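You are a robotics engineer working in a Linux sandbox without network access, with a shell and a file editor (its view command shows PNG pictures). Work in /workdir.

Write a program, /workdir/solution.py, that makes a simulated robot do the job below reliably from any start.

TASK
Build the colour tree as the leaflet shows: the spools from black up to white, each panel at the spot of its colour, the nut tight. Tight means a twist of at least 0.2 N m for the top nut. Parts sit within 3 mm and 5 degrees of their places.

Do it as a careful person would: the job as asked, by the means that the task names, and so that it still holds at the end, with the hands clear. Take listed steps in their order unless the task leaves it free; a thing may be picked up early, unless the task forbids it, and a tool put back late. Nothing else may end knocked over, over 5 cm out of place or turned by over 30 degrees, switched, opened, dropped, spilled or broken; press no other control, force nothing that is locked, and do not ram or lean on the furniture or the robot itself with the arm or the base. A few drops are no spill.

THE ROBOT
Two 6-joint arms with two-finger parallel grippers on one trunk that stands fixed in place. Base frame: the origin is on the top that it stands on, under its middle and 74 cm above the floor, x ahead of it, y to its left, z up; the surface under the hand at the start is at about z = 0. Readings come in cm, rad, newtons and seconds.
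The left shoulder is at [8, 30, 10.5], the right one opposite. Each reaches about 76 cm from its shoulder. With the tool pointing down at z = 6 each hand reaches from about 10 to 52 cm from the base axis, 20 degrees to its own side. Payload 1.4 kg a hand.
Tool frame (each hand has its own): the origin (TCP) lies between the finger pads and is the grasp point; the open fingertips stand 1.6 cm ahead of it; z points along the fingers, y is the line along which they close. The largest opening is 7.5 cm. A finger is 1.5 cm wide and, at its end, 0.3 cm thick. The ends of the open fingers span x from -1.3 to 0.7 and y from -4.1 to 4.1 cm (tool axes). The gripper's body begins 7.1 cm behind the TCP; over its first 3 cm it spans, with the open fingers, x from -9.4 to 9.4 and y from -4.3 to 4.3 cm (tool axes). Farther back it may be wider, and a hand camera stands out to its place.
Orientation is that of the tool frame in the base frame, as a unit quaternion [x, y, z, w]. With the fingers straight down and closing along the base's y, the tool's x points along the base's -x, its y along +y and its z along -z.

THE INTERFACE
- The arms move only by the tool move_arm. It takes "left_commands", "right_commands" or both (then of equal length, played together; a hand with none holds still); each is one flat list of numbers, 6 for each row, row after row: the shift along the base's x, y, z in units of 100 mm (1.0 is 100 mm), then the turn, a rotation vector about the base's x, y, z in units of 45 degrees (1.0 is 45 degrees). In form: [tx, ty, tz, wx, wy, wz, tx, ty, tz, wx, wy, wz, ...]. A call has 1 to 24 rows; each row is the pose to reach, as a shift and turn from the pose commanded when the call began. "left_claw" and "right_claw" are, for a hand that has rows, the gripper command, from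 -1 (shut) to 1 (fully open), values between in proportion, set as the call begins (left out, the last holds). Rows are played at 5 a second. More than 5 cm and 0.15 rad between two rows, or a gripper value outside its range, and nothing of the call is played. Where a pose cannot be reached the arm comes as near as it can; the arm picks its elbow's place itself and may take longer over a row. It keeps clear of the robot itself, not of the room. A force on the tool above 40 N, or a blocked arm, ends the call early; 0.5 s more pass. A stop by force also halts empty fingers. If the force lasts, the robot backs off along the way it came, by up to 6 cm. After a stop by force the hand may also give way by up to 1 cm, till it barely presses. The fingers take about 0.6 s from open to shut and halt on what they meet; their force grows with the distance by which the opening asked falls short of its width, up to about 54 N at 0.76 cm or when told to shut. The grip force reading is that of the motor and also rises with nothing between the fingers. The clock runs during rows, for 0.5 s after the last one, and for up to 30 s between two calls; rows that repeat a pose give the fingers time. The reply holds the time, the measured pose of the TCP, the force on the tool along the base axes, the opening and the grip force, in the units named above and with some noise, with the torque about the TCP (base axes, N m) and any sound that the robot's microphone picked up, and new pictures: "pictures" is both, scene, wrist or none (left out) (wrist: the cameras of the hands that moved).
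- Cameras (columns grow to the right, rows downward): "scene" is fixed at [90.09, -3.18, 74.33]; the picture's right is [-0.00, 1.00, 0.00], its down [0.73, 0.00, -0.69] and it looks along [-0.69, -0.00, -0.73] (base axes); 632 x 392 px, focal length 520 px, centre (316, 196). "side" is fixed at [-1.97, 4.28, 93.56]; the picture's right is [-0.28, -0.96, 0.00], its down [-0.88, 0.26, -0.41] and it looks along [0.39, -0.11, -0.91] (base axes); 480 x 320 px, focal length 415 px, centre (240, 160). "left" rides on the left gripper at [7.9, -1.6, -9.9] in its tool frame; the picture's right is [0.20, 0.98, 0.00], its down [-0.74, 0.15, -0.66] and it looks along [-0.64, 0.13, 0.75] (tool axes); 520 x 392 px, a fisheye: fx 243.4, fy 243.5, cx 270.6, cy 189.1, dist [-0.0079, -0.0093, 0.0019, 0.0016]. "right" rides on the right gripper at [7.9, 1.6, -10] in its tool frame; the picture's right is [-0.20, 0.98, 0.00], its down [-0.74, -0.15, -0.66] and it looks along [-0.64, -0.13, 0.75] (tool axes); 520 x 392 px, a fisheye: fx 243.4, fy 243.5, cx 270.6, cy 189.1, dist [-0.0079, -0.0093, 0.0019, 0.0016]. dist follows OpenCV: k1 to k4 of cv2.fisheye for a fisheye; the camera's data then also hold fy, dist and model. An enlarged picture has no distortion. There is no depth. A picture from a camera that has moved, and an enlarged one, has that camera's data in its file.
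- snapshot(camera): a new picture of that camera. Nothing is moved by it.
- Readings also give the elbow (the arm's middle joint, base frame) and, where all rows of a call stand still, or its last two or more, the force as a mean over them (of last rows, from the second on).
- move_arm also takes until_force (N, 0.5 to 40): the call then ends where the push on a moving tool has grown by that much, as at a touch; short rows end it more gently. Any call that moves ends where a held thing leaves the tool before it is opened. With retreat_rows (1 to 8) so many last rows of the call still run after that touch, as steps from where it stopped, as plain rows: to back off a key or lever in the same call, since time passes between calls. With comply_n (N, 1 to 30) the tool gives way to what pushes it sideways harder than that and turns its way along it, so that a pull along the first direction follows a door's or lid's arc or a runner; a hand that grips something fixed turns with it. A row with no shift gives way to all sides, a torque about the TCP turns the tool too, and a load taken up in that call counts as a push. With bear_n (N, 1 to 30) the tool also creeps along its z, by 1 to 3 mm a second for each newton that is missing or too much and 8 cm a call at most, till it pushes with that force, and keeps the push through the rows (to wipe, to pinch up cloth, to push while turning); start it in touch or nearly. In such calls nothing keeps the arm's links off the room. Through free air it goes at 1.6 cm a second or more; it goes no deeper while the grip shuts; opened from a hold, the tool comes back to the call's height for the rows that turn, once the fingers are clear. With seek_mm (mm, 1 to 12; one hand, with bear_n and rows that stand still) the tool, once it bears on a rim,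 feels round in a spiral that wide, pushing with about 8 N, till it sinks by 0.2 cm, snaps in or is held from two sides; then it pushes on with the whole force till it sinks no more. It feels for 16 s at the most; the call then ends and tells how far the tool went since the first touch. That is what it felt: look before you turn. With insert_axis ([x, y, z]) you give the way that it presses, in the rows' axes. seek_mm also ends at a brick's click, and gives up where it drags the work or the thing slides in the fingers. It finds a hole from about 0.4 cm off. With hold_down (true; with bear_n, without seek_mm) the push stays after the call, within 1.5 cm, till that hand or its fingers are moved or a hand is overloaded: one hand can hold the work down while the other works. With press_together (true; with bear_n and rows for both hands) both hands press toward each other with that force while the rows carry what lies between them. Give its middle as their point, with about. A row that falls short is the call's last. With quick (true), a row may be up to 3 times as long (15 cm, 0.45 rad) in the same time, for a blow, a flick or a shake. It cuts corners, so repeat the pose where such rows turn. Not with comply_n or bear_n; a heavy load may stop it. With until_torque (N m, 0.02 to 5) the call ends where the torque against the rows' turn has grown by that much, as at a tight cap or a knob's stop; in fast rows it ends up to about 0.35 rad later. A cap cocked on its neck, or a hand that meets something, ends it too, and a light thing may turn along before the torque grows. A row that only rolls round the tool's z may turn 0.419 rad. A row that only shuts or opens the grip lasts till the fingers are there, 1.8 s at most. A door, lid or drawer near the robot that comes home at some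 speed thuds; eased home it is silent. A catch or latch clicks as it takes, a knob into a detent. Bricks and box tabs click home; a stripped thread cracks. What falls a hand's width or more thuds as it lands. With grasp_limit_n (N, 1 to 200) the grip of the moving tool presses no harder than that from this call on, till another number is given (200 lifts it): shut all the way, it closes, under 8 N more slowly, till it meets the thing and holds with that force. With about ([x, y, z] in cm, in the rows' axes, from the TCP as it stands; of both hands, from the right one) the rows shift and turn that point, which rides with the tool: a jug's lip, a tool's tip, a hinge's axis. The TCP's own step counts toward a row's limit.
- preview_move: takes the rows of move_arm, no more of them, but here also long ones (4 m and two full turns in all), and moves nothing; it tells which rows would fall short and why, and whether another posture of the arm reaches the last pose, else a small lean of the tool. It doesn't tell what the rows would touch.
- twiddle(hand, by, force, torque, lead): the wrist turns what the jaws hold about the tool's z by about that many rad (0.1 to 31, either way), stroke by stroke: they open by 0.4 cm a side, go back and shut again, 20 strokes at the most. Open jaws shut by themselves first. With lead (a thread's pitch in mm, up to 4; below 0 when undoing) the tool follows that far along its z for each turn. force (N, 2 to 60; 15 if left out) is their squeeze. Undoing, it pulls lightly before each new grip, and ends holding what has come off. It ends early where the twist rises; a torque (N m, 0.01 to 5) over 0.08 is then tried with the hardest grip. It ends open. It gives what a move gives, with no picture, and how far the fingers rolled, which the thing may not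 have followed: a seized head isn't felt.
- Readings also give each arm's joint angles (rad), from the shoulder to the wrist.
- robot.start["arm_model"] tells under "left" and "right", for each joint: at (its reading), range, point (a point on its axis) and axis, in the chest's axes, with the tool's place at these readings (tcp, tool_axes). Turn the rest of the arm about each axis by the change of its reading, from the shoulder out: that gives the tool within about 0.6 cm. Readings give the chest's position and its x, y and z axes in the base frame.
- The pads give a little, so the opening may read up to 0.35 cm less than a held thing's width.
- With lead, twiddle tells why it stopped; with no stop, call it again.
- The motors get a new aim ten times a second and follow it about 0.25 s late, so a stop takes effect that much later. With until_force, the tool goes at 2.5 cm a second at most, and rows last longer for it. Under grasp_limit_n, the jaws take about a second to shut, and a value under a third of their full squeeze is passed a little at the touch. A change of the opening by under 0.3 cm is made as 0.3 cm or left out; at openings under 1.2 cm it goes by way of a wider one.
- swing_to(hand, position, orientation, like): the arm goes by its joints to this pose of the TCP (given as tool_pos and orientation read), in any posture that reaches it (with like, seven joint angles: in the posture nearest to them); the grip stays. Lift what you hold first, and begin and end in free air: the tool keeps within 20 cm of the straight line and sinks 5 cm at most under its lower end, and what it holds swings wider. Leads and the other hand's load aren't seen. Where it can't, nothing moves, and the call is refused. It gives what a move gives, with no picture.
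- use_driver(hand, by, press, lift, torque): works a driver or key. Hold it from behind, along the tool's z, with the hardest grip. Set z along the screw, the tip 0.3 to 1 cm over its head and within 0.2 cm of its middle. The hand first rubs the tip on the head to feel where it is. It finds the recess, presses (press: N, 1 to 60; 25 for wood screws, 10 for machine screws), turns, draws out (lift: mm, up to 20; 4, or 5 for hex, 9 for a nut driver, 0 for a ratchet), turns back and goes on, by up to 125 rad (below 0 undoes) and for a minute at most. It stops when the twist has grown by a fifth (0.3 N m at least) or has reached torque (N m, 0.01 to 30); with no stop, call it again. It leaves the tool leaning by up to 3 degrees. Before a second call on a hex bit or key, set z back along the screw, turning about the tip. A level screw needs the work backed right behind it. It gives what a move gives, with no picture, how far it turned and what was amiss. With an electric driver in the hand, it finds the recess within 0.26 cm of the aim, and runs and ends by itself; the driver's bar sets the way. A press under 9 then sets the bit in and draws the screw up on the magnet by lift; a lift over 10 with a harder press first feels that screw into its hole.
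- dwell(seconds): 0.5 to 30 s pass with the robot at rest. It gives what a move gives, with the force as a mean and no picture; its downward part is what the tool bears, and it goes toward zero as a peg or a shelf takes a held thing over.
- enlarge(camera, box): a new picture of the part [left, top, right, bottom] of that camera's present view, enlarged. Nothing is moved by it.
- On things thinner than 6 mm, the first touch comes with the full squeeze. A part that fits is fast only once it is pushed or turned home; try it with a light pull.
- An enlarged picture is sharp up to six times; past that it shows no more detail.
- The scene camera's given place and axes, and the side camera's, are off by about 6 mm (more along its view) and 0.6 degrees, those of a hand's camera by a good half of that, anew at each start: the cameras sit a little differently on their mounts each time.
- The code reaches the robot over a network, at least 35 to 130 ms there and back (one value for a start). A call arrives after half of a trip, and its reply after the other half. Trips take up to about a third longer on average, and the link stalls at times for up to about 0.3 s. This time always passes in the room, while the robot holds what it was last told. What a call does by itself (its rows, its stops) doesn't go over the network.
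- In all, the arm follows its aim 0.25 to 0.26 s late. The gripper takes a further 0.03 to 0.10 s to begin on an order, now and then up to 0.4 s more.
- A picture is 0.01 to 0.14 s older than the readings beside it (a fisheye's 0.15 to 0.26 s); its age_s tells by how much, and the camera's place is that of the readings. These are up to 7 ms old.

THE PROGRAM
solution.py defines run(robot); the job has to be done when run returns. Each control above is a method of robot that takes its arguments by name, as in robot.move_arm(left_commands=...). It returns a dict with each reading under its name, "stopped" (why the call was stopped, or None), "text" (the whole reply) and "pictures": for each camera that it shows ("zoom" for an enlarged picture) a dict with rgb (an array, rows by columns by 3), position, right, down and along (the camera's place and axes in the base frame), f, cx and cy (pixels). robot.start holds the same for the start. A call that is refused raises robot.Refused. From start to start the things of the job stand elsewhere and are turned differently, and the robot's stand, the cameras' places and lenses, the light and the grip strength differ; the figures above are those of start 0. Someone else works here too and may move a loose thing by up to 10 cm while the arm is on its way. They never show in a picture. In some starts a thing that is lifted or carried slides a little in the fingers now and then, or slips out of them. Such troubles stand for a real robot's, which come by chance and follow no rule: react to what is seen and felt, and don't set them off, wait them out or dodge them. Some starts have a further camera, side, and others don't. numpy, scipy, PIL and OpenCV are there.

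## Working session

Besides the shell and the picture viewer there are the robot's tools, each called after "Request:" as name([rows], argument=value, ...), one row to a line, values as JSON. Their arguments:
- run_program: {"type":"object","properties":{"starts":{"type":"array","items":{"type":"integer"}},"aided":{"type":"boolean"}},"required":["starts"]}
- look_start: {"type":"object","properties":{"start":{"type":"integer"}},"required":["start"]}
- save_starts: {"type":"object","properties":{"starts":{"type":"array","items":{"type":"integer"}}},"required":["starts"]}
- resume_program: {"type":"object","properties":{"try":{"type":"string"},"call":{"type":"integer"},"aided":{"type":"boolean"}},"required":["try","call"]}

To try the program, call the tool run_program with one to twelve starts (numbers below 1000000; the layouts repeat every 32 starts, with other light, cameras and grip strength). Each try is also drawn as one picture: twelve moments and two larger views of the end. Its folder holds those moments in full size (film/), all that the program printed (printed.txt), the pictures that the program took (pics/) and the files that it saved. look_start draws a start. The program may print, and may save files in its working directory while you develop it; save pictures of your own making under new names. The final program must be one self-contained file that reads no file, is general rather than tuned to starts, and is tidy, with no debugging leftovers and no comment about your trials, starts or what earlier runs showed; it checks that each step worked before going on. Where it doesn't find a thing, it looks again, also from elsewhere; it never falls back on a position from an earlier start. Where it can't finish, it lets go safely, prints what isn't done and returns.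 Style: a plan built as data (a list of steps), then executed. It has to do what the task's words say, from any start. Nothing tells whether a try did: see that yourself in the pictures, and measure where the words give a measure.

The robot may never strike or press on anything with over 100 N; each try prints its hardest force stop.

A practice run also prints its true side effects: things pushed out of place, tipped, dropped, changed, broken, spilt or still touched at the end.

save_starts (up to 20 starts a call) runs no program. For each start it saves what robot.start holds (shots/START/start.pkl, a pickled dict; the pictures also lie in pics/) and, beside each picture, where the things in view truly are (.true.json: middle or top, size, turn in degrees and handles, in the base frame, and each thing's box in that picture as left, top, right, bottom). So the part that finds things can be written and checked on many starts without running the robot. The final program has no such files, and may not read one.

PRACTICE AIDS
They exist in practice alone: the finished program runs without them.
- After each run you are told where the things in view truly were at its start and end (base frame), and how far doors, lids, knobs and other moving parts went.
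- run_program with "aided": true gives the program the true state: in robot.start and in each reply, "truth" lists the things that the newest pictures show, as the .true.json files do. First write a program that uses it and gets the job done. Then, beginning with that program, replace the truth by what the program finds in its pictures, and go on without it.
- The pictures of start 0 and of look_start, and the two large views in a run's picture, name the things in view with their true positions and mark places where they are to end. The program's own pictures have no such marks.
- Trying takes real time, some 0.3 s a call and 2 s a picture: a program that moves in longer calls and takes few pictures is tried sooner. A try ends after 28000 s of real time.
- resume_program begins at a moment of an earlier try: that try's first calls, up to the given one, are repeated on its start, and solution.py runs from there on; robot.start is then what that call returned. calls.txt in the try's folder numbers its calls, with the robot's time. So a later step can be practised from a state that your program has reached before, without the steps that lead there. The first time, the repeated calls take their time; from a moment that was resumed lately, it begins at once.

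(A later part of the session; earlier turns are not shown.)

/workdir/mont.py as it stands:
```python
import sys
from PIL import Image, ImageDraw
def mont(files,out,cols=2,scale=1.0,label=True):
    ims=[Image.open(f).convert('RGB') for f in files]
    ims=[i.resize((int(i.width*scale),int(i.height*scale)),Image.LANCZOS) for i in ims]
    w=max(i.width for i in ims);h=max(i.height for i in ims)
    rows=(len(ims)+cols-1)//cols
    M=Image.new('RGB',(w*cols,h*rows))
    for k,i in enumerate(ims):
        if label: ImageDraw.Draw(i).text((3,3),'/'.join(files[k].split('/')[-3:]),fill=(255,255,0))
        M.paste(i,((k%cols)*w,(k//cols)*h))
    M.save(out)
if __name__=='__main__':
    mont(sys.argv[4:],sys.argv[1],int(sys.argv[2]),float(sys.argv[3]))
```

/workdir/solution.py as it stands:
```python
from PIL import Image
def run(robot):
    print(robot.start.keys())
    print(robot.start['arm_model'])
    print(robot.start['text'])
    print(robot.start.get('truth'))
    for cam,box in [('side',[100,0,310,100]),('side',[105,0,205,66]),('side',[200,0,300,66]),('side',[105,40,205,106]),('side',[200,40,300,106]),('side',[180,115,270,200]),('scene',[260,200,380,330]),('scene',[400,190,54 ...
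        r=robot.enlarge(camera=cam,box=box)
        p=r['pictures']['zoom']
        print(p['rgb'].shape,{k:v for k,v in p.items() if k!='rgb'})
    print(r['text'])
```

View /tmp/a.png

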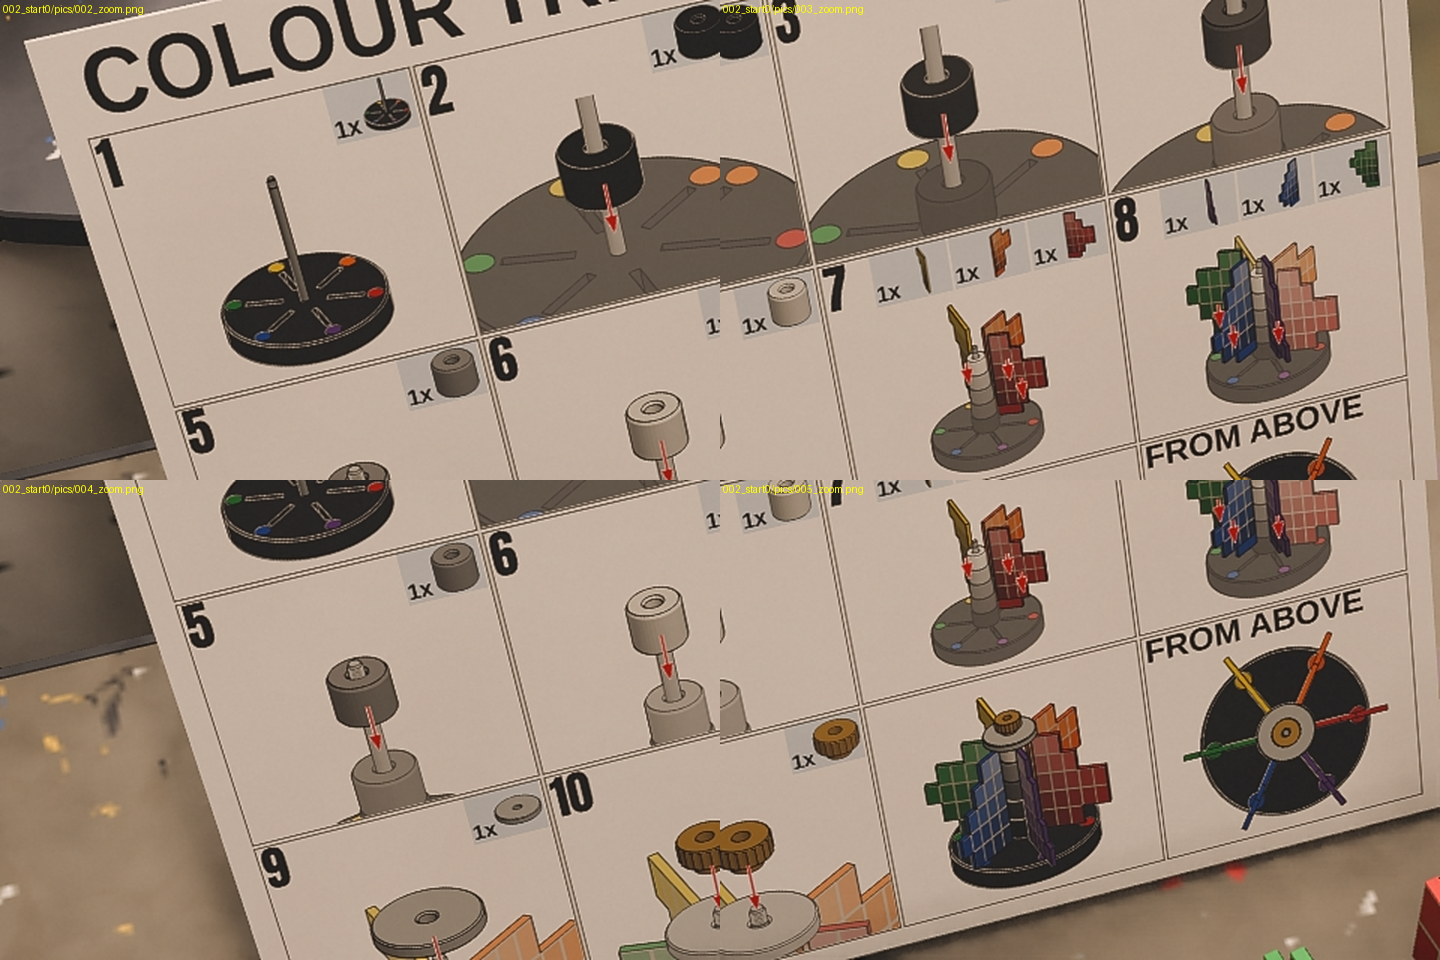

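View /tmp/b.png

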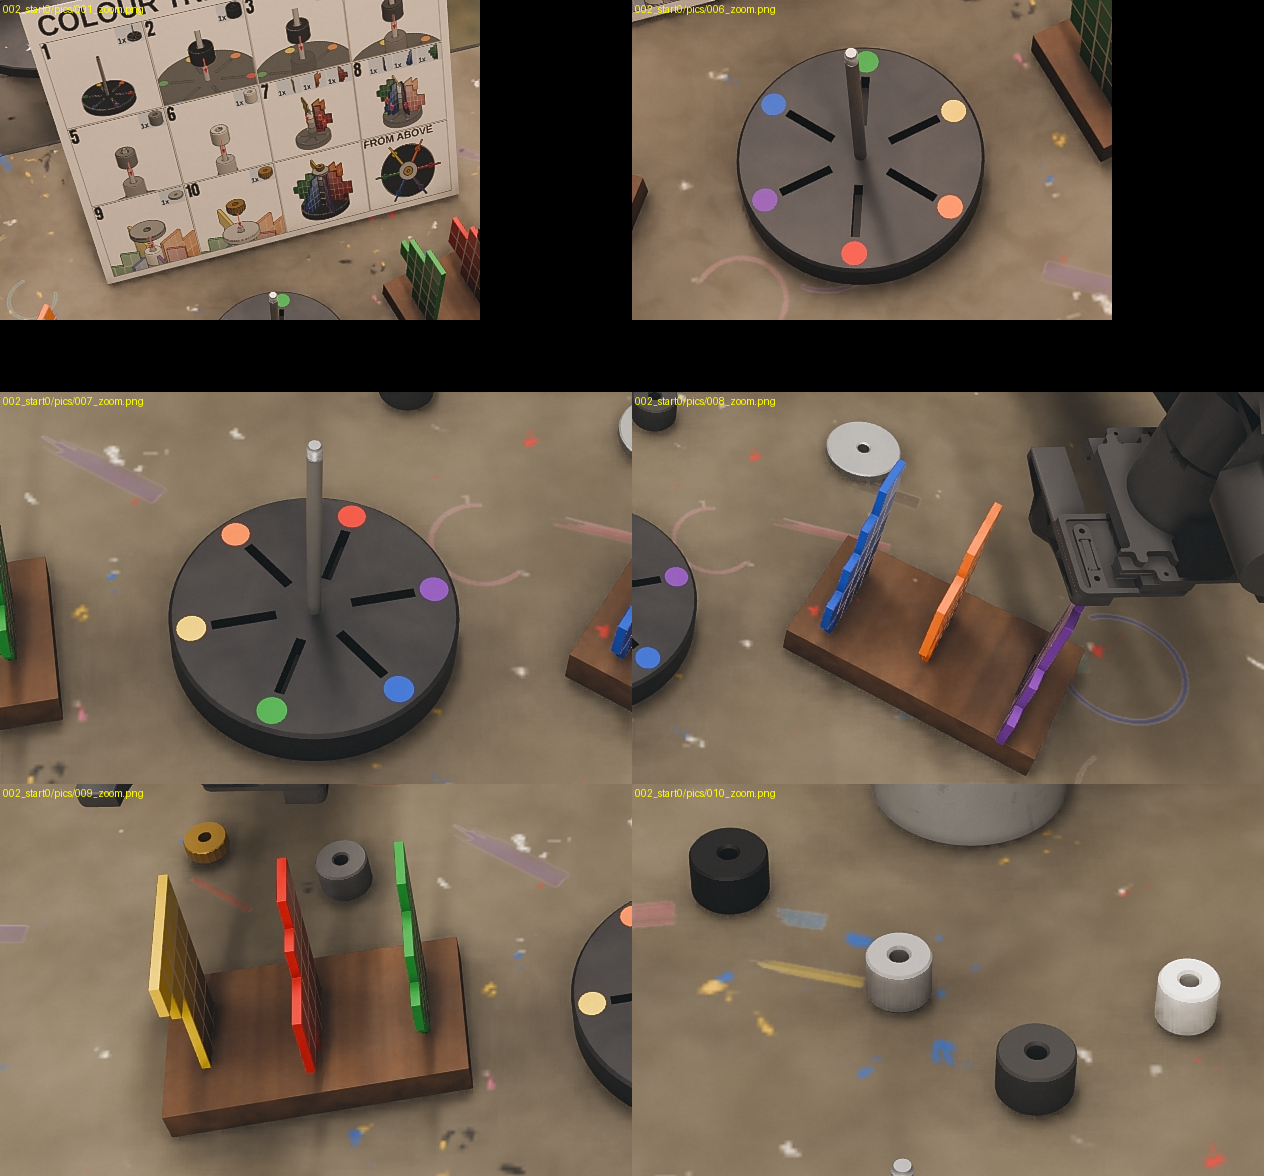

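```bash
cd /workdir; python3 mont.py /tmp/a.png 3 0.85 shots/{1,2,3,4,5,6,7,8,9,10,11,12}/pics/000_scene.png; python3 - <<'EOF'
import json,pickle
for s in range(16):
    d=pickle.load(open(f'shots/{s}/start.pkl','rb'))
    T={}
    for c in d['pictures']:
        for t in json.load(open(f'shots/{s}/pics/000_{c}.true.json'))['things']:
            T[t['name']+str(t['centre'])]=t
    print(s,list(d['pictures']),d['left_tool_pos'],d['right_tool_pos'],d['chest position'],d['pictures']['scene']['position'],d['pictures']['scene']['f'],d['pictures']['side']['position'] if 'side' in d['pictures'] else None)
    print('   ','; '.join(f"{t['name'].replace(' colour panel','').replace(' spool','').replace('slotted ','').replace('colour tree ','')} {t['centre'][0]},{t['centre'][1]} {t['yaw']:.0f}" for t in T.values()))
EOF
```

```text
0 ['scene', 'right', 'left', 'side'] [39.96, 29.63, 11.37] [30.87, -29.67, 13.01] [-0.01, -0.01, 10.51] [90.09 -3.18 74.33] 520.0 [-1.97  4.28 93.56]
    foot 40.0,-3.3 161; black 8.1,-11.7 -48; dark grey 21.2,2.6 59; middle grey 30.2,-26.7 -100; light grey 15.1,-3.5 4; white 16.7,9.6 -3; red 43.7,-25.5 11; orange 44.5,19.7 -33; yellow 44.9,-31.6 11; green 42.5,-19.5 11; blue 41.1,14.5 -33; purple 47.9,25.1 -33; top disc 25.2,18.5 -100; top nut 27.9,-36.2 -19; stand 43.3,20.2 -33; stand 42.5,-26.0 11
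1 ['scene', 'right', 'left', 'side'] [38.91, 21.86, 13.16] [39.9, -29.67, 13.08] [-0.0, 0.01, 10.51] [99.53 -3.18 64.71] 538.5 [ -8.34 -48.2   73.73]
    foot 38.1,9.5 -97; black 18.6,-7.7 62; dark grey 27.2,24.8 29; middle grey 24.3,-0.8 31; light grey 22.6,6.6 121; white 38.0,26.3 -59; red 44.3,-11.8 12; orange 45.2,40.0 6; yellow 45.6,-17.8 12; green 43.0,-5.7 12; blue 45.9,33.8 6; purple 44.5,46.1 6; top disc 21.3,14.3 77; top nut 21.5,-17.4 34; stand 43.2,-12.2 12; stand 44.0,39.6 6
2 ['scene', 'right', 'left', 'side'] [39.96, 29.63, 13.03] [39.95, -29.68, 13.04] [0.0, 0.0, 10.48] [-34.02 -42.29  65.15] 538.5 [-10.43 -14.55 137.07]
    foot 37.4,19.3 78; black 18.8,1.1 -24; dark grey 16.5,29.0 12; middle grey 20.2,-13.1 -97; light grey 28.8,5.1 -96; white 30.9,34.5 122; red 41.8,-5.3 0; orange 41.5,44.3 -4; yellow 41.8,-11.4 0; green 41.8,0.9 0; blue 41.1,38.1 -4; purple 41.9,50.5 -4; top disc 12.2,48.2 -82; top nut 14.1,-6.5 57; stand 40.2,44.1 -4; leaflet 59.8,12.2 -93
3 ['scene', 'right', 'left', 'side'] [30.83, 29.68, 12.98] [39.97, -29.67, 13.05] [0.01, 0.01, 10.5] [109.14  -8.82 115.36] 538.5 [-3.41 64.41 88.93]
    foot 32.0,4.5 -79; black 23.1,-10.9 -129; dark grey 24.8,20.4 25; middle grey 25.9,-27.7 81; light grey 15.2,-3.0 35; white 13.5,26.4 159; red 38.9,-15.5 26; orange 43.7,29.4 -45; yellow 41.6,-21.1 26; green 36.2,-9.9 26; blue 39.4,25.0 -45; purple 48.1,33.9 -45; top disc 49.3,50.3 -11; top nut 13.9,-14.5 -47; stand 42.7,30.2 -45; stand 37.9,-16.3 26
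4 ['scene', 'right', 'left', 'side'] [39.98, 29.95, 13.63] [39.94, -29.7, 13.07] [0.0, -0.0, 10.52] [ 84.89 -14.85  77.77] 531.3 [ -2.9  -18.16  98.51]
    foot 37.7,8.6 -178; black 14.7,-5.1 -122; dark grey 28.6,24.6 165; middle grey 17.2,-17.8 153; light grey 18.3,8.5 -176; white 16.8,26.5 107; red 39.1,-14.8 -16; orange 43.1,31.9 -5; yellow 37.4,-20.7 -16; green 40.8,-8.8 -16; blue 42.5,26.4 -6; purple 43.7,38.7 -6; top disc 27.0,33.5 82; top nut 25.2,-23.5 153; stand 41.8,32.5 -5; stand 37.8,-14.7 -16
5 ['scene', 'right', 'left', 'side'] [39.91, 29.6, 13.24] [40.0, -29.69, 13.08] [0.02, 0.01, 10.51] [-8.24 53.13 92.9 ] 419.4 [ 62.73  30.76 136.42]
    foot 34.0,17.2 86; black 7.7,13.5 38; dark grey 23.8,34.8 -164; middle grey 15.9,1.9 74; light grey 14.5,11.6 -81; white 29.4,39.7 -89; red 41.3,-2.7 35; orange 45.0,44.0 -36; yellow 44.8,-7.8 35; green 37.7,2.4 35; blue 41.4,39.0 -36; purple 48.6,49.1 -36; top disc 19.6,48.4 -178; top nut 23.9,-22.5 -134; stand 43.9,44.6 -36; leaflet 64.9,21.7 -90
6 ['scene', 'right', 'left', 'side'] [39.94, 29.58, 12.93] [39.92, -29.84, 13.1] [0.0, 0.01, 10.51] [ -55.59 -116.95  112.58] 538.5 [  6.16  -2.11 104.24]
    foot 20.6,-5.8 175; black 13.9,-18.6 44; dark grey 45.7,-7.9 -57; middle grey 23.5,-31.2 22; light grey 35.6,-16.1 -100; white 20.9,8.8 -25; red 43.6,-36.8 0; orange 42.6,21.4 13; yellow 43.6,-43.0 0; green 43.6,-30.3 0; blue 44.0,15.4 13; purple 41.3,27.5 13; top disc 5.5,12.8 105; top nut 19.5,-49.2 -46; stand 42.3,-36.8 0; stand 41.5,20.9 13
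7 ['scene', 'right', 'left', 'side'] [25.96, 46.81, 12.95] [39.94, -29.69, 13.05] [0.01, -0.01, 10.5] [60.67 75.35 64.41] 433.9 [ -5.61   8.08 102.54]
    foot 39.3,13.4 31; black 30.8,-12.1 24; dark grey 22.3,17.3 172; middle grey 18.9,-18.9 107; light grey 21.2,-3.5 -32; white 25.5,38.6 -114; red 45.4,-10.4 22; orange 43.5,40.5 9; yellow 47.7,-16.1 22; green 43.0,-4.6 22; blue 44.5,34.4 9; purple 42.5,46.6 9; top disc 22.6,9.4 -111; top nut 34.8,-31.0 0; stand 42.3,40.1 9; stand 44.3,-11.1 22
8 ['scene', 'right', 'left', 'side'] [39.95, 29.67, 13.05] [15.75, -53.71, 13.09] [-0.0, -0.01, 10.51] [-12.25  30.69  98.64] 477.9 [-10.84 -32.19 111.22]
    foot 36.7,-28.3 -16; black 14.6,-37.7 -70; dark grey 15.8,-20.6 68; middle grey 17.3,-48.2 26; light grey 25.0,-47.3 -30; white 9.8,-16.9 2; red 41.5,-57.1 52; orange 36.9,-4.9 -38; yellow 46.4,-60.9 52; green 36.7,-53.2 52; blue 33.0,-9.7 -38; purple 40.7,0.0 -38; top disc 15.9,-3.2 -115; top nut 17.5,-57.3 -43; stand 41.0,-58.2 52; stand 35.7,-4.3 -38
9 ['scene', 'right', 'left', 'side'] [39.98, 29.62, 13.02] [39.95, -29.7, 13.09] [0.01, 0.01, 10.49] [114.88  20.64 103.41] 538.5 [  4.73 -10.21 101.73]
    foot 34.0,6.9 87; black 28.4,-8.4 -79; dark grey 14.7,5.0 -141; middle grey 24.0,-20.9 13; light grey 20.9,-2.5 144; white 21.0,7.1 -41; red 44.4,-16.7 28; orange 44.8,26.8 -24; yellow 47.3,-22.2 28; green 41.5,-11.2 28; blue 42.4,21.1 -24; purple 47.4,32.6 -24; top disc 38.0,45.1 51; top nut 16.0,-22.4 123; stand 43.6,27.1 -24; stand 43.4,-17.5 28
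10 ['scene', 'right', 'left', 'side'] [39.98, 29.67, 13.05] [39.96, -29.87, 13.07] [-0.0, 0.01, 10.5] [ -29.99 -115.2   116.66] 538.5 [ 1.94 10.4  97.  ]
    foot 38.7,-7.1 8; black 15.5,-6.9 -50; dark grey 23.5,-6.4 -71; middle grey 26.5,-24.8 -22; light grey 11.0,-15.6 -110; white 17.3,5.3 -174; red 38.8,-30.6 8; orange 37.0,22.2 -21; yellow 39.7,-36.9 8; green 37.9,-24.7 8; blue 34.8,16.4 -21; purple 39.2,28.0 -21; top disc 15.4,20.9 -81; top nut 24.1,-32.9 156; stand 37.6,-31.2 8; stand 35.7,22.4 -21
11 ['scene', 'right', 'left', 'side'] [22.27, 50.78, 12.99] [39.95, -29.71, 13.09] [-0.0, 0.0, 10.49] [78.62 23.46 85.84] 421.8 [  7.76  -4.23 104.08]
    foot 31.4,11.7 -91; black 22.3,-0.4 -93; dark grey 28.3,24.1 19; middle grey 16.4,-8.8 -150; light grey 44.2,14.0 156; white 15.3,26.9 31; red 44.0,-12.2 23; orange 44.5,31.3 -34; yellow 46.4,-17.9 23; green 41.6,-6.5 23; blue 41.0,26.1 -34; purple 48.0,36.4 -34; top disc 19.0,45.1 22; top nut 6.5,-11.6 10; stand 42.9,-12.9 23; paint pot 68.0,-38.0 -108
12 ['scene', 'right', 'left', 'side'] [39.97, 29.61, 12.1] [39.95, -29.65, 13.08] [0.01, 0.01, 10.5] [ -2.42 -45.86  88.08] 538.5 [-10.03  35.49 146.04]
    foot 38.7,21.2 173; black 21.3,3.1 62; dark grey 18.0,32.6 160; middle grey 13.0,-1.8 52; light grey 19.7,22.4 12; white 18.6,40.7 -118; red 39.4,0.1 31; orange 38.3,43.3 5; yellow 42.6,-5.2 31; green 36.2,5.4 31; blue 38.8,37.1 5; purple 37.7,49.5 5; top disc 31.2,62.5 71; top nut 22.0,-10.4 86; stand 37.0,43.0 5; leaflet 59.6,15.2 -91
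13 ['scene', 'right', 'left', 'side'] [17.41, 53.13, 12.96] [39.92, -29.69, 13.07] [-0.02, 0.0, 10.5] [-31.09 -44.02  66.5 ] 529.7 [-15.46  39.44 136.58]
    foot 41.4,23.7 88; black 22.1,2.8 8; dark grey 28.3,49.4 167; middle grey 20.2,-3.7 -85; light grey 37.6,11.8 105; white 31.6,39.7 -93; red 43.0,-4.7 24; orange 43.4,46.9 -14; yellow 45.5,-10.3 24; green 40.4,1.0 24; blue 41.9,40.9 -14; purple 45.0,52.9 -14; top disc 10.8,49.9 155; top nut 13.7,-8.8 66; stand 41.9,-5.4 24; stand 42.2,47.0 -14
14 ['scene', 'right', 'left', 'side'] [30.88, 29.68, 12.89] [30.84, -29.7, 13.04] [0.0, -0.0, 10.5] [-34.04  45.56 120.04] 538.5 [ -7.48  -7.93 103.33]
    foot 36.5,1.8 -24; black 26.8,-16.7 -66; dark grey 14.4,18.7 -168; middle grey 11.8,-13.6 167; light grey 20.0,-7.0 -99; white 23.3,17.9 -1; red 41.4,-25.4 25; orange 44.6,25.6 -19; yellow 44.1,-31.0 25; green 38.8,-19.7 25; blue 42.6,19.7 -19; purple 46.5,31.5 -19; top disc 30.2,35.1 140; top nut 30.1,-40.2 -62; stand 40.4,-26.1 25; stand 43.3,25.8 -19
15 ['scene', 'right', 'left', 'side'] [15.73, 53.87, 13.22] [39.93, -29.67, 13.07] [0.01, 0.01, 10.5] [-25.87 -53.49 116.92] 538.5 [ 25.27   5.91 144.71]
    foot 33.4,24.3 84; black 27.6,0.0 36; dark grey 16.6,23.5 -143; middle grey 10.6,1.9 -90; light grey 23.6,8.2 -86; white 18.6,40.2 -58; red 43.5,3.7 12; orange 35.8,44.8 -26; yellow 44.8,-2.3 12; green 42.2,9.8 12; blue 33.1,39.2 -26; purple 38.5,50.4 -26; top disc 13.3,51.1 -176; top nut 23.8,-17.5 15; stand 34.6,45.2 -26; paint pot 68.0,-28.0 -108
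```

View /tmp/a.png

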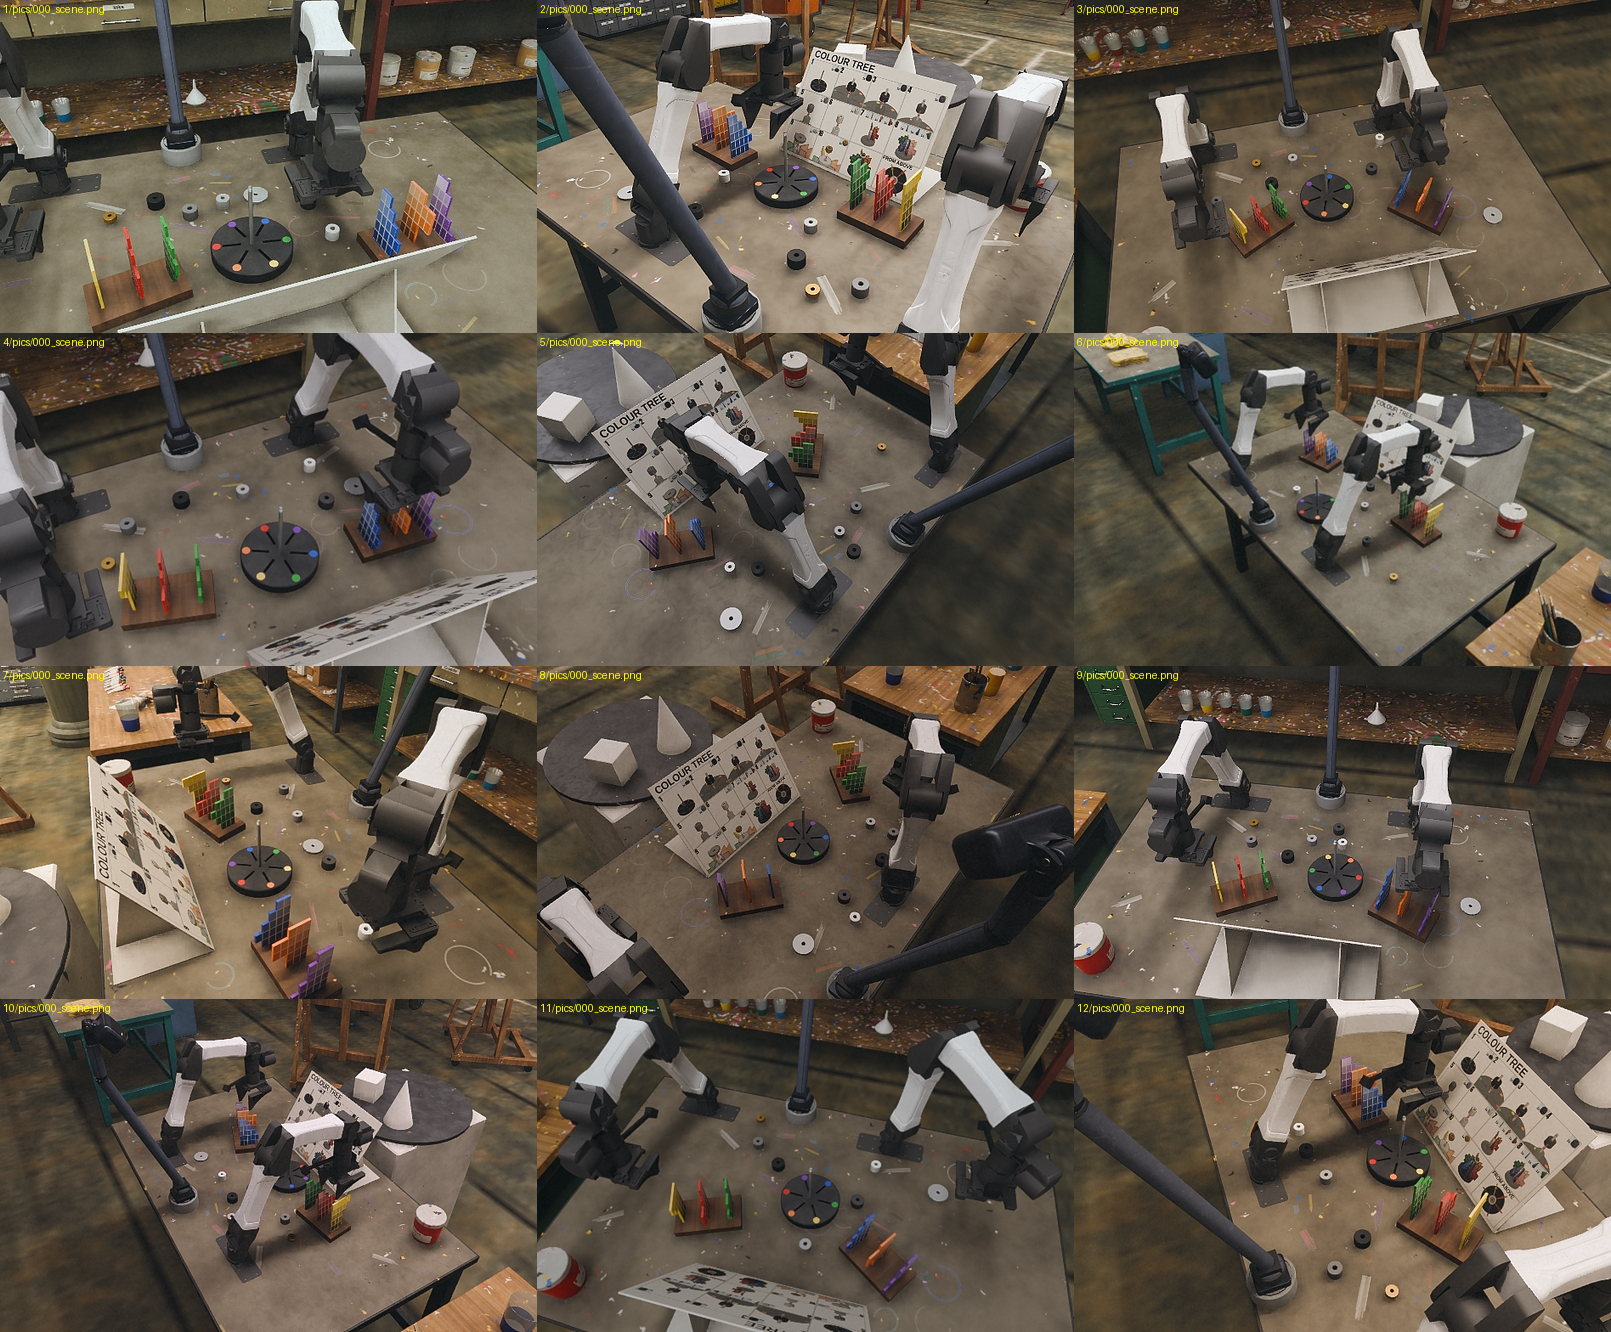

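```bash
cd /workdir; mkdir -p dev; cat > dev/kin0.py <<'EOF'
import numpy as np, pickle
from scipy.spatial.transform import Rotation as Rot
def poe(m,q):
    R=np.eye(3);t=np.zeros(3)
    for a,p,ax,qq in zip(m['at'],m['point'],m['axis'],q):
        ax=np.array(ax,float)
        if np.linalg.norm(ax)<.5: continue
        r=Rot.from_rotvec(ax/np.linalg.norm(ax)*(qq-a)).as_matrix();p=np.array(p)
        t=R@(p-r@p)+t;R=R@r
    return R@np.array(m['tool_axes']).T,R@np.array(m['tcp'])+t
for s in [0,1,7,8,15]:
    d=pickle.load(open(f'shots/{s}/start.pkl','rb'))
    for h in ['left','right']:
        m=d['arm_model'][h]
        R,t=poe(m,[0,0,0,np.pi/2,np.pi/2,np.pi/2,0])
        P=np.array(m['point']);A=np.array(m['axis'])
        Rt=np.array(m['tool_axes']).T
        # wrist centre
        a,b=A[5],A[6]
        u=np.linalg.lstsq(np.c_[a,-b],P[6]-P[5],rcond=None)[0]
        W=P[5]+u[0]*a
        print(s,h,np.round(t,2),np.round(R,3).ravel(),'W in tool',np.round(Rt.T@(W-m['tcp']),2),'L',np.round([np.linalg.norm(P[3]-P[1]),np.linalg.norm(P[4]-P[3]),np.linalg.norm(W-P[4])],2),P[0],P[1])
    c=d['pictures']['right'];print({k:v for k,v in c.items() if k!='rgb'})
    for h in ['left','right']:
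        c=d['pictures'][h];Rt=Rot.from_quat(d[h+'_orientation']).as_matrix()
        print(np.round(Rt.T@(c['position']-d[h+'_tool_pos']),2),np.round(Rt.T@np.c_[c['right'],c['down'],c['along']],3).T.ravel())
EOF
python3 dev/kin0.py; python3 -c "
import cv2,scipy,numpy;print(cv2.__version__,scipy.__version__,numpy.__version__)"; pip list 2>/dev/null | head -30; which gcc cc g++
```

```text
0 left [28.1  30.    8.38] [-1. -0.  0. -0.  1. -0. -0. -0. -1.] W in tool [-4.400e+00  1.000e-02 -1.663e+01] L [26.4  25.23  7.4 ] [ 6.   30.   -4.09] [ 8.   29.99  0.  ]
0 right [ 28.1  -30.     8.37] [-1.  0. -0.  0.  1.  0. -0.  0. -1.] W in tool [ -4.4    0.   -16.63] L [26.41 25.22  7.4 ] [  6.   -30.    -4.09] [  8.   -29.99   0.  ]
{'position': array([ 22.83, -28.03,  22.96]), 'right': array([0.2099, 0.9776, 0.01  ]), 'down': array([ 0.7332, -0.1643,  0.6599]), 'along': array([ 0.6469, -0.1312, -0.7512]), 'f': 243.4, 'cx': 270.6, 'cy': 189.1, 'fy': 243.5, 'dist': array([-0.0079, -0.0093,  0.0019,  0.0016]), 'model': 'fisheye', 'age_s': 0.243}
[ 7.93 -1.67 -9.94] [ 0.203  0.979 -0.    -0.739  0.153 -0.656 -0.643  0.134  0.755]
[  7.97   1.66 -10.  ] [-0.202  0.979 -0.001 -0.74  -0.153 -0.655 -0.642 -0.132  0.755]
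1 left [28.1  30.    8.37] [-1.  0. -0.  0.  1.  0.  0.  0. -1.] W in tool [-4.400e+00 -1.000e-02 -1.663e+01] L [26.41 25.22  7.4 ] [ 6.   30.   -4.09] [ 7.95 29.58  0.  ]
1 right [ 28.1  -30.     8.38] [-1. -0.  0.  0.  1.  0. -0.  0. -1.] W in tool [-4.400e+00  1.000e-02 -1.663e+01] L [26.4  25.23  7.4 ] [  6.   -30.    -4.09] [  8.   -29.99   0.  ]
{'position': array([ 32.08, -28.04,  23.01]), 'right': array([0.2103, 0.9776, 0.0094]), 'down': array([ 0.7342, -0.1643,  0.6587]), 'along': array([ 0.6456, -0.1316, -0.7523]), 'f': 243.4, 'cx': 270.6, 'cy': 189.1, 'fy': 243.5, 'dist': array([-0.0079, -0.0093,  0.0019,  0.0016]), 'model': 'fisheye', 'age_s': 0.179}
[ 7.86 -1.64 -9.93] [ 0.203  0.979  0.    -0.739  0.154 -0.656 -0.642  0.133  0.755]
[ 7.77  1.65 -9.96] [-0.203  0.979 -0.    -0.739 -0.153 -0.656 -0.642 -0.132  0.755]
7 left [28.1  30.    8.38] [-1.  0.  0.  0.  1.  0. -0.  0. -1.] W in tool [ -4.4   -0.   -16.63] L [26.41 25.23  7.4 ] [ 6.   30.   -4.09] [ 7.65 31.13  0.  ]
7 right [ 28.1  -30.     8.37] [-1. -0.  0. -0.  1. -0. -0.  0. -1.] W in tool [ -4.4    0.   -16.63] L [26.4  25.23  7.4 ] [  6.   -30.    -4.09] [  8.   -29.99   0.  ]
{'position': array([ 31.88, -28.11,  23.02]), 'right': array([0.2113, 0.9774, 0.0072]), 'down': array([ 0.7336, -0.1635,  0.6597]), 'along': array([ 0.646 , -0.1342, -0.7515]), 'f': 243.4, 'cx': 270.6, 'cy': 189.1, 'fy': 243.5, 'dist': array([-0.0079, -0.0093,  0.0019,  0.0016]), 'model': 'fisheye', 'age_s': 0.211}
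[ 7.91 -1.64 -9.92] [ 0.204  0.979  0.002 -0.739  0.155 -0.656 -0.642  0.133  0.755]
[  8.02   1.56 -10.01] [-0.202  0.979 -0.    -0.739 -0.152 -0.656 -0.643 -0.132  0.755]
8 left [28.1  30.    8.37] [-1. -0. -0. -0.  1. -0.  0. -0. -1.] W in tool [ -4.4   -0.   -16.63] L [26.4  25.23  7.4 ] [ 6.   30.   -4.09] [ 8.   29.99  0.  ]
8 right [ 28.1  -30.     8.38] [-1. -0. -0. -0.  1.  0.  0.  0. -1.] W in tool [ -4.4    0.   -16.62] L [26.41 25.22  7.4 ] [  6.   -30.    -4.09] [  7.03 -31.71   0.  ]
{'position': array([  7.9 , -51.97,  23.12]), 'right': array([ 0.2106,  0.9776, -0.    ]), 'down': array([ 0.744 , -0.1603,  0.6487]), 'along': array([ 0.6341, -0.1366, -0.7611]), 'f': 243.4, 'cx': 270.6, 'cy': 189.1, 'fy': 243.5, 'dist': array([-0.0079, -0.0093,  0.0019,  0.0016]), 'model': 'fisheye', 'age_s': 0.242}
[ 7.92 -1.65 -9.89] [ 0.205  0.979  0.001 -0.738  0.155 -0.656 -0.643  0.134  0.755]
[ 7.96  1.7  -9.95] [-0.203  0.979 -0.    -0.739 -0.153 -0.656 -0.643 -0.133  0.754]
15 left [28.1  30.    8.37] [-1. -0. -0.  0.  1. -0.  0. -0. -1.] W in tool [ -4.4   -0.   -16.63] L [26.41 25.22  7.4 ] [ 6.   30.   -4.09] [ 7.03 31.71  0.  ]
15 right [ 28.1  -30.     8.37] [-1.  0.  0.  0.  1.  0. -0.  0. -1.] W in tool [ -4.4    0.   -16.64] L [26.41 25.22  7.4 ] [  6.   -30.    -4.09] [  8.   -29.99   0.  ]
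{'position': array([ 32.  , -27.94,  23.02]), 'right': array([0.2115, 0.9773, 0.0077]), 'down': array([ 0.7347, -0.1642,  0.6583]), 'along': array([ 0.6446, -0.1336, -0.7527]), 'f': 243.4, 'cx': 270.6, 'cy': 189.1, 'fy': 243.5, 'dist': array([-0.0079, -0.0093,  0.0019,  0.0016]), 'model': 'fisheye', 'age_s': 0.174}
[ 7.88 -1.63 -9.9 ] [ 0.202  0.979  0.001 -0.74   0.154 -0.654 -0.641  0.131  0.756]
[ 7.88  1.75 -9.98] [-0.204  0.979  0.001 -0.74  -0.153 -0.655 -0.641 -0.134  0.755]
4.12.0 1.16.1 2.3.5which: no gcc in (/usr/local/sbin:/usr/local/bin:/usr/sbin:/usr/bin:/sbin:/bin)
which: no cc in (/usr/local/sbin:/usr/local/bin:/usr/sbin:/usr/bin:/sbin:/bin)
which: no g++ in (/usr/local/sbin:/usr/local/bin:/usr/sbin:/usr/bin:/sbin:/bin)
```

```bash
cd /workdir; python3 mont.py /tmp/a.png 4 0.85 shots/{1,2,3,4,5,6,7,8,9,10,11,12}/pics/000_side.png; grep -h -o '{"name": "leaflet"[^}]*}' shots/*/pics/*.true.json | sort | uniq | cut -c1-170 | head -20;  grep -h -o '"name": "[a-z ]*"' shots/*/pics/*.true.json | sort | uniq -c
```

```text
{"name": "leaflet", "centre": [59.6, 15.2, 13.3], "size": [42.0, 19.3, 26.5], "yaw": -91.0, "tilt": 0, "foot_top_z": [0.0, 26.5], "box": [1, 124, 308, 446]}
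{"name": "leaflet", "centre": [59.6, 15.2, 13.3], "size": [42.0, 19.3, 26.5], "yaw": -91.0, "tilt": 0, "foot_top_z": [0.0, 26.5], "box": [141, 22, 279, 138]}
{"name": "leaflet", "centre": [59.6, 15.2, 13.3], "size": [42.0, 19.3, 26.5], "yaw": -91.0, "tilt": 0, "foot_top_z": [0.0, 26.5], "box": [381, 141, 541, 420]}
{"name": "leaflet", "centre": [59.6, 15.2, 13.3], "size": [42.0, 19.3, 26.5], "yaw": -91.0, "tilt": 0, "foot_top_z": [0.0, 26.5], "box": [398, 25, 616, 276]}
{"name": "leaflet", "centre": [59.8, 12.2, 13.3], "size": [42.0, 19.3, 26.5], "yaw": -93.0, "tilt": 0, "foot_top_z": [0.0, 26.5], "box": [1, 127, 283, 432]}
{"name": "leaflet", "centre": [59.8, 12.2, 13.3], "size": [42.0, 19.3, 26.5], "yaw": -93.0, "tilt": 0, "foot_top_z": [0.0, 26.5], "box": [248, 0, 393, 148]}
{"name": "leaflet", "centre": [59.8, 12.2, 13.3], "size": [42.0, 19.3, 26.5], "yaw": -93.0, "tilt": 0, "foot_top_z": [0.0, 26.5], "box": [285, 55, 494, 242]}
{"name": "leaflet", "centre": [59.8, 12.2, 13.3], "size": [42.0, 19.3, 26.5], "yaw": -93.0, "tilt": 0, "foot_top_z": [0.0, 26.5], "box": [379, 126, 540, 414]}
{"name": "leaflet", "centre": [64.9, 21.7, 13.3], "size": [42.0, 19.3, 26.5], "yaw": -90.0, "tilt": 0, "foot_top_z": [0.0, 26.5], "box": [123, 224, 285, 320]}
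{"name": "leaflet", "centre": [64.9, 21.7, 13.3], "size": [42.0, 19.3, 26.5], "yaw": -90.0, "tilt": 0, "foot_top_z": [0.0, 26.5], "box": [14, 166, 332, 412]}
{"name": "leaflet", "centre": [64.9, 21.7, 13.3], "size": [42.0, 19.3, 26.5], "yaw": -90.0, "tilt": 0, "foot_top_z": [0.0, 26.5], "box": [400, 131, 540, 381]}
{"name": "leaflet", "centre": [64.9, 21.7, 13.3], "size": [42.0, 19.3, 26.5], "yaw": -90.0, "tilt": 0, "foot_top_z": [0.0, 26.5], "box": [64, 24, 269, 221]}
     64 "name": "black spool"
     64 "name": "blue colour panel"
     64 "name": "colour tree foot"
     64 "name": "dark grey spool"
     64 "name": "green colour panel"
     12 "name": "leaflet"
     64 "name": "light grey spool"
     64 "name": "middle grey spool"
     64 "name": "orange colour panel"
      8 "name": "paint pot"
     64 "name": "purple colour panel"
     64 "name": "red colour panel"
    108 "name": "slotted stand"
     64 "name": "top disc"
     64 "name": "top nut"
     64 "name": "white spool"
     64 "name": "yellow colour panel"
```

View /tmp/a.png

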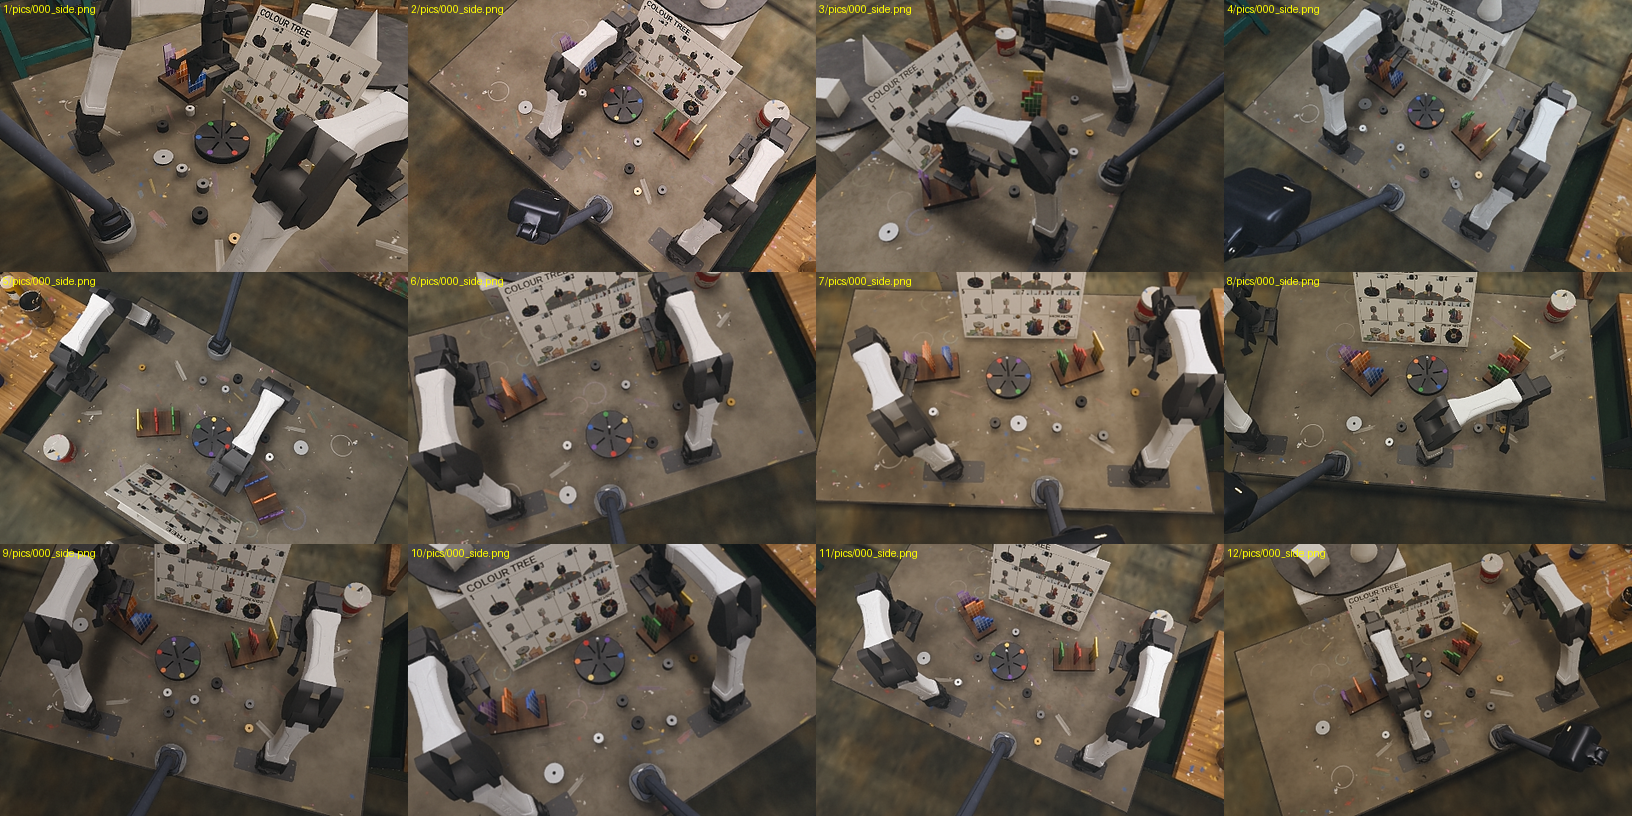

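```bash
cd /workdir; cat > dev/x_base.py <<'EOF'
import numpy as np, pickle, time, os
from scipy.spatial.transform import Rotation as Rot
BASE={'left':np.array([6.,30.,10.5]),'right':np.array([6.,-30.,10.5])}
WRIST=np.array([-4.4,0,-16.63])
L1,L2,L3,BEND=26.4,25.225,7.4,0.2402
LO=np.array([-2.58,-1.535,0.035,-1.535,-1.535,-2.059]);HI=np.array([2.58,2.059,3.054,1.535,1.535,2.059])
def rx(a):c,s=np.cos(a),np.sin(a);return np.array([[1,0,0],[0,c,-s],[0,s,c]])
def ry(a):c,s=np.cos(a),np.sin(a);return np.array([[c,0,s],[0,1,0],[-s,0,c]])
def rz(a):c,s=np.cos(a),np.sin(a);return np.array([[c,-s,0],[s,c,0],[0,0,1]])
def pose(R,p):
    T=np.eye(4);T[:3,:3]=R;T[:3,3]=p;return T
def fk(h,q):
    R=rz(q[0]);p=BASE[h]+R@[2,0,0]
    R=R@ry(q[1]);p=p+R[:,2]*L1
    R=R@ry(q[2]);p=p+R@ry(-BEND)[:,2]*L2
    R=R@ry(q[3]);p=p+R[:,2]*L3
    R=R@rx(q[4])@rz(q[5])
    return pose(R,p-R@WRIST)
def ik(h,T):
    R=T[:3,:3];w=T[:3,3]+R@WRIST-BASE[h]
    q0=np.arctan2(w[1],w[0]);M=rz(-q0)@R
    pitch=np.arctan2(M[0,2],M[2,2])%(2*np.pi)
    q4=-np.arcsin(M[1,2]);q5=np.arctan2(M[1,0],M[1,1])
    r=np.hypot(w[0],w[1])-2-L3*np.sin(pitch);z=w[2]-L3*np.cos(pitch)
    c=(r*r+z*z-L1*L1-L2*L2)/(2*L1*L2)
    if abs(c)>1:return None
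    e=np.arccos(c);q1=np.arctan2(r,z)-np.arctan2(L2*np.sin(e),L1+L2*c)
    q=np.array([q0,q1,e+BEND,pitch-q1-e-BEND,q4,q5])
    return q
def ok(q):return q is not None and (q>LO).all() and (q<HI).all()
def tool(p,yaw,tilt,roll=0):
    return pose(rz(np.radians(yaw))@ry(np.pi-np.radians(tilt))@rz(np.radians(roll)),p)
class Bot:
    def __init__(s,robot):
        s.r=robot;s.last=robot.start;s.log=[('start',{},robot.start)]
        s.cmd={h:s.read(h) for h in BASE}
    def read(s,h):return pose(Rot.from_quat(s.last[h+'_orientation']).as_matrix(),s.last[h+'_tool_pos'])
    def call(s,name,**k):
        r=getattr(s.r,name)(**k)
        s.log.append((name,dict(k,cmd={h:s.cmd[h].copy() for h in BASE},reading={a:b for a,b in s.last.items() if a not in('pictures','arm_model')}),r))
        if 'left_tool_pos' in r:s.last=r
        if r.get('stopped'):print('STOP',r['stopped'])
        return r
    def rows(s,h,path,claw=None,**k):
        for i in range(0,len(path),24):
            c=s.cmd[h];rows=[]
            for T in path[i:i+24]:
                rows+=list((T[:3,3]-c[:3,3])/10)+list(Rot.from_matrix(T[:3,:3]@c[:3,:3].T).as_rotvec()/(np.pi/4))
            a={h+'_commands':[float(x) for x in rows]}
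            if claw is not None:a[h+'_claw']=claw
            s.cmd[h]=T
            r=s.call('move_arm',**a,**k)
        return r
    def line(s,h,T,step=3,**k):
        c=s.cmd[h];w=Rot.from_matrix(T[:3,:3]@c[:3,:3].T).as_rotvec();d=T[:3,3]-c[:3,3]
        n=max(1,int(np.ceil(max(np.linalg.norm(d)/step,np.linalg.norm(w)/.12))))
        return s.rows(h,[pose(Rot.from_rotvec(w*(i+1)/n).as_matrix()@c[:3,:3],c[:3,3]+d*(i+1)/n) for i in range(n)],**k)
    def err(s,h):
        a=s.read(h);c=s.cmd[h]
        return np.round(a[:3,3]-c[:3,3],2),np.round(np.degrees(Rot.from_matrix(a[:3,:3]@c[:3,:3].T).as_rotvec()),1)
    def save(s,name):
        pickle.dump(s.log,open(name,'wb'))
EOF
cat > dev/e1.py <<'EOF'
def run(robot):
    b=Bot(robot);print(os.getcwd(),os.cpu_count())
    for h in BASE:print(h,np.round(ik(h,b.read(h)),3),robot.start[h+'_joint angles'])
    for h in BASE:
        c=b.cmd[h].copy();c[2,3]+=3;b.line(h,c);print(h,b.err(h))
    r=b.line('left',tool([36,32,26],0,40));print(r['text'])
    r=b.line('right',tool([30,-30,26],0,40));print(b.err('right'))
    h='right'
    for p,yaw,tilt,roll in [([36,-8,24],38,45,0),([38,-5,21],38,35,0),([38,-5,21],38,35,40),([38,-5,21],38,35,-40),([34,-8,20],38,25,80),([34,-8,20],38,25,-80),([42,-3,22],10,50,0),([42,-3,22],70,50,0),([36,-6,30],38,50,0),([32,-10,14],38,15,0)]:
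        T=tool(p,yaw,tilt,roll);q=ik(h,T)
        print(p,yaw,tilt,roll,ok(q),np.round(q,2))
        if not ok(q):continue
        t=time.time();r=b.line(h,T);print('  err',b.err(h),r[h+'_contact_force'],r[h+'_joint angles'],r['time'],time.time()-t)
        t=time.time();r=b.call('snapshot',camera=h);print('  snap',time.time()-t)
        b.call('enlarge',camera=h,box=[130,20,400,224])
    print(r['text'])
    b.line(h,tool([32,-10,20],38,35))
    for ax in range(3):
      for sg in (1,-1):
        for i in range(6):
            c=b.cmd[h].copy();c[ax,3]+=.15*sg;r=b.line(h,c);print(ax,sg,r[h+'_tool_pos'],b.err(h),r[h+'_contact_force'])
    b.line(h,tool([30,-22,24],0,40))
    for claw in (1,0,-1):
        b.rows(h,[b.cmd[h]]*4,claw=claw);b.call('snapshot',camera=h)
    b.call('enlarge',camera='scene',box=[80,0,280,150])
    b.call('enlarge',camera='side',box=[280,100,480,240])
    b.save('log.pkl')
EOF
cat dev/x_base.py dev/e1.py > solution.py
```

```text
(no output)
```

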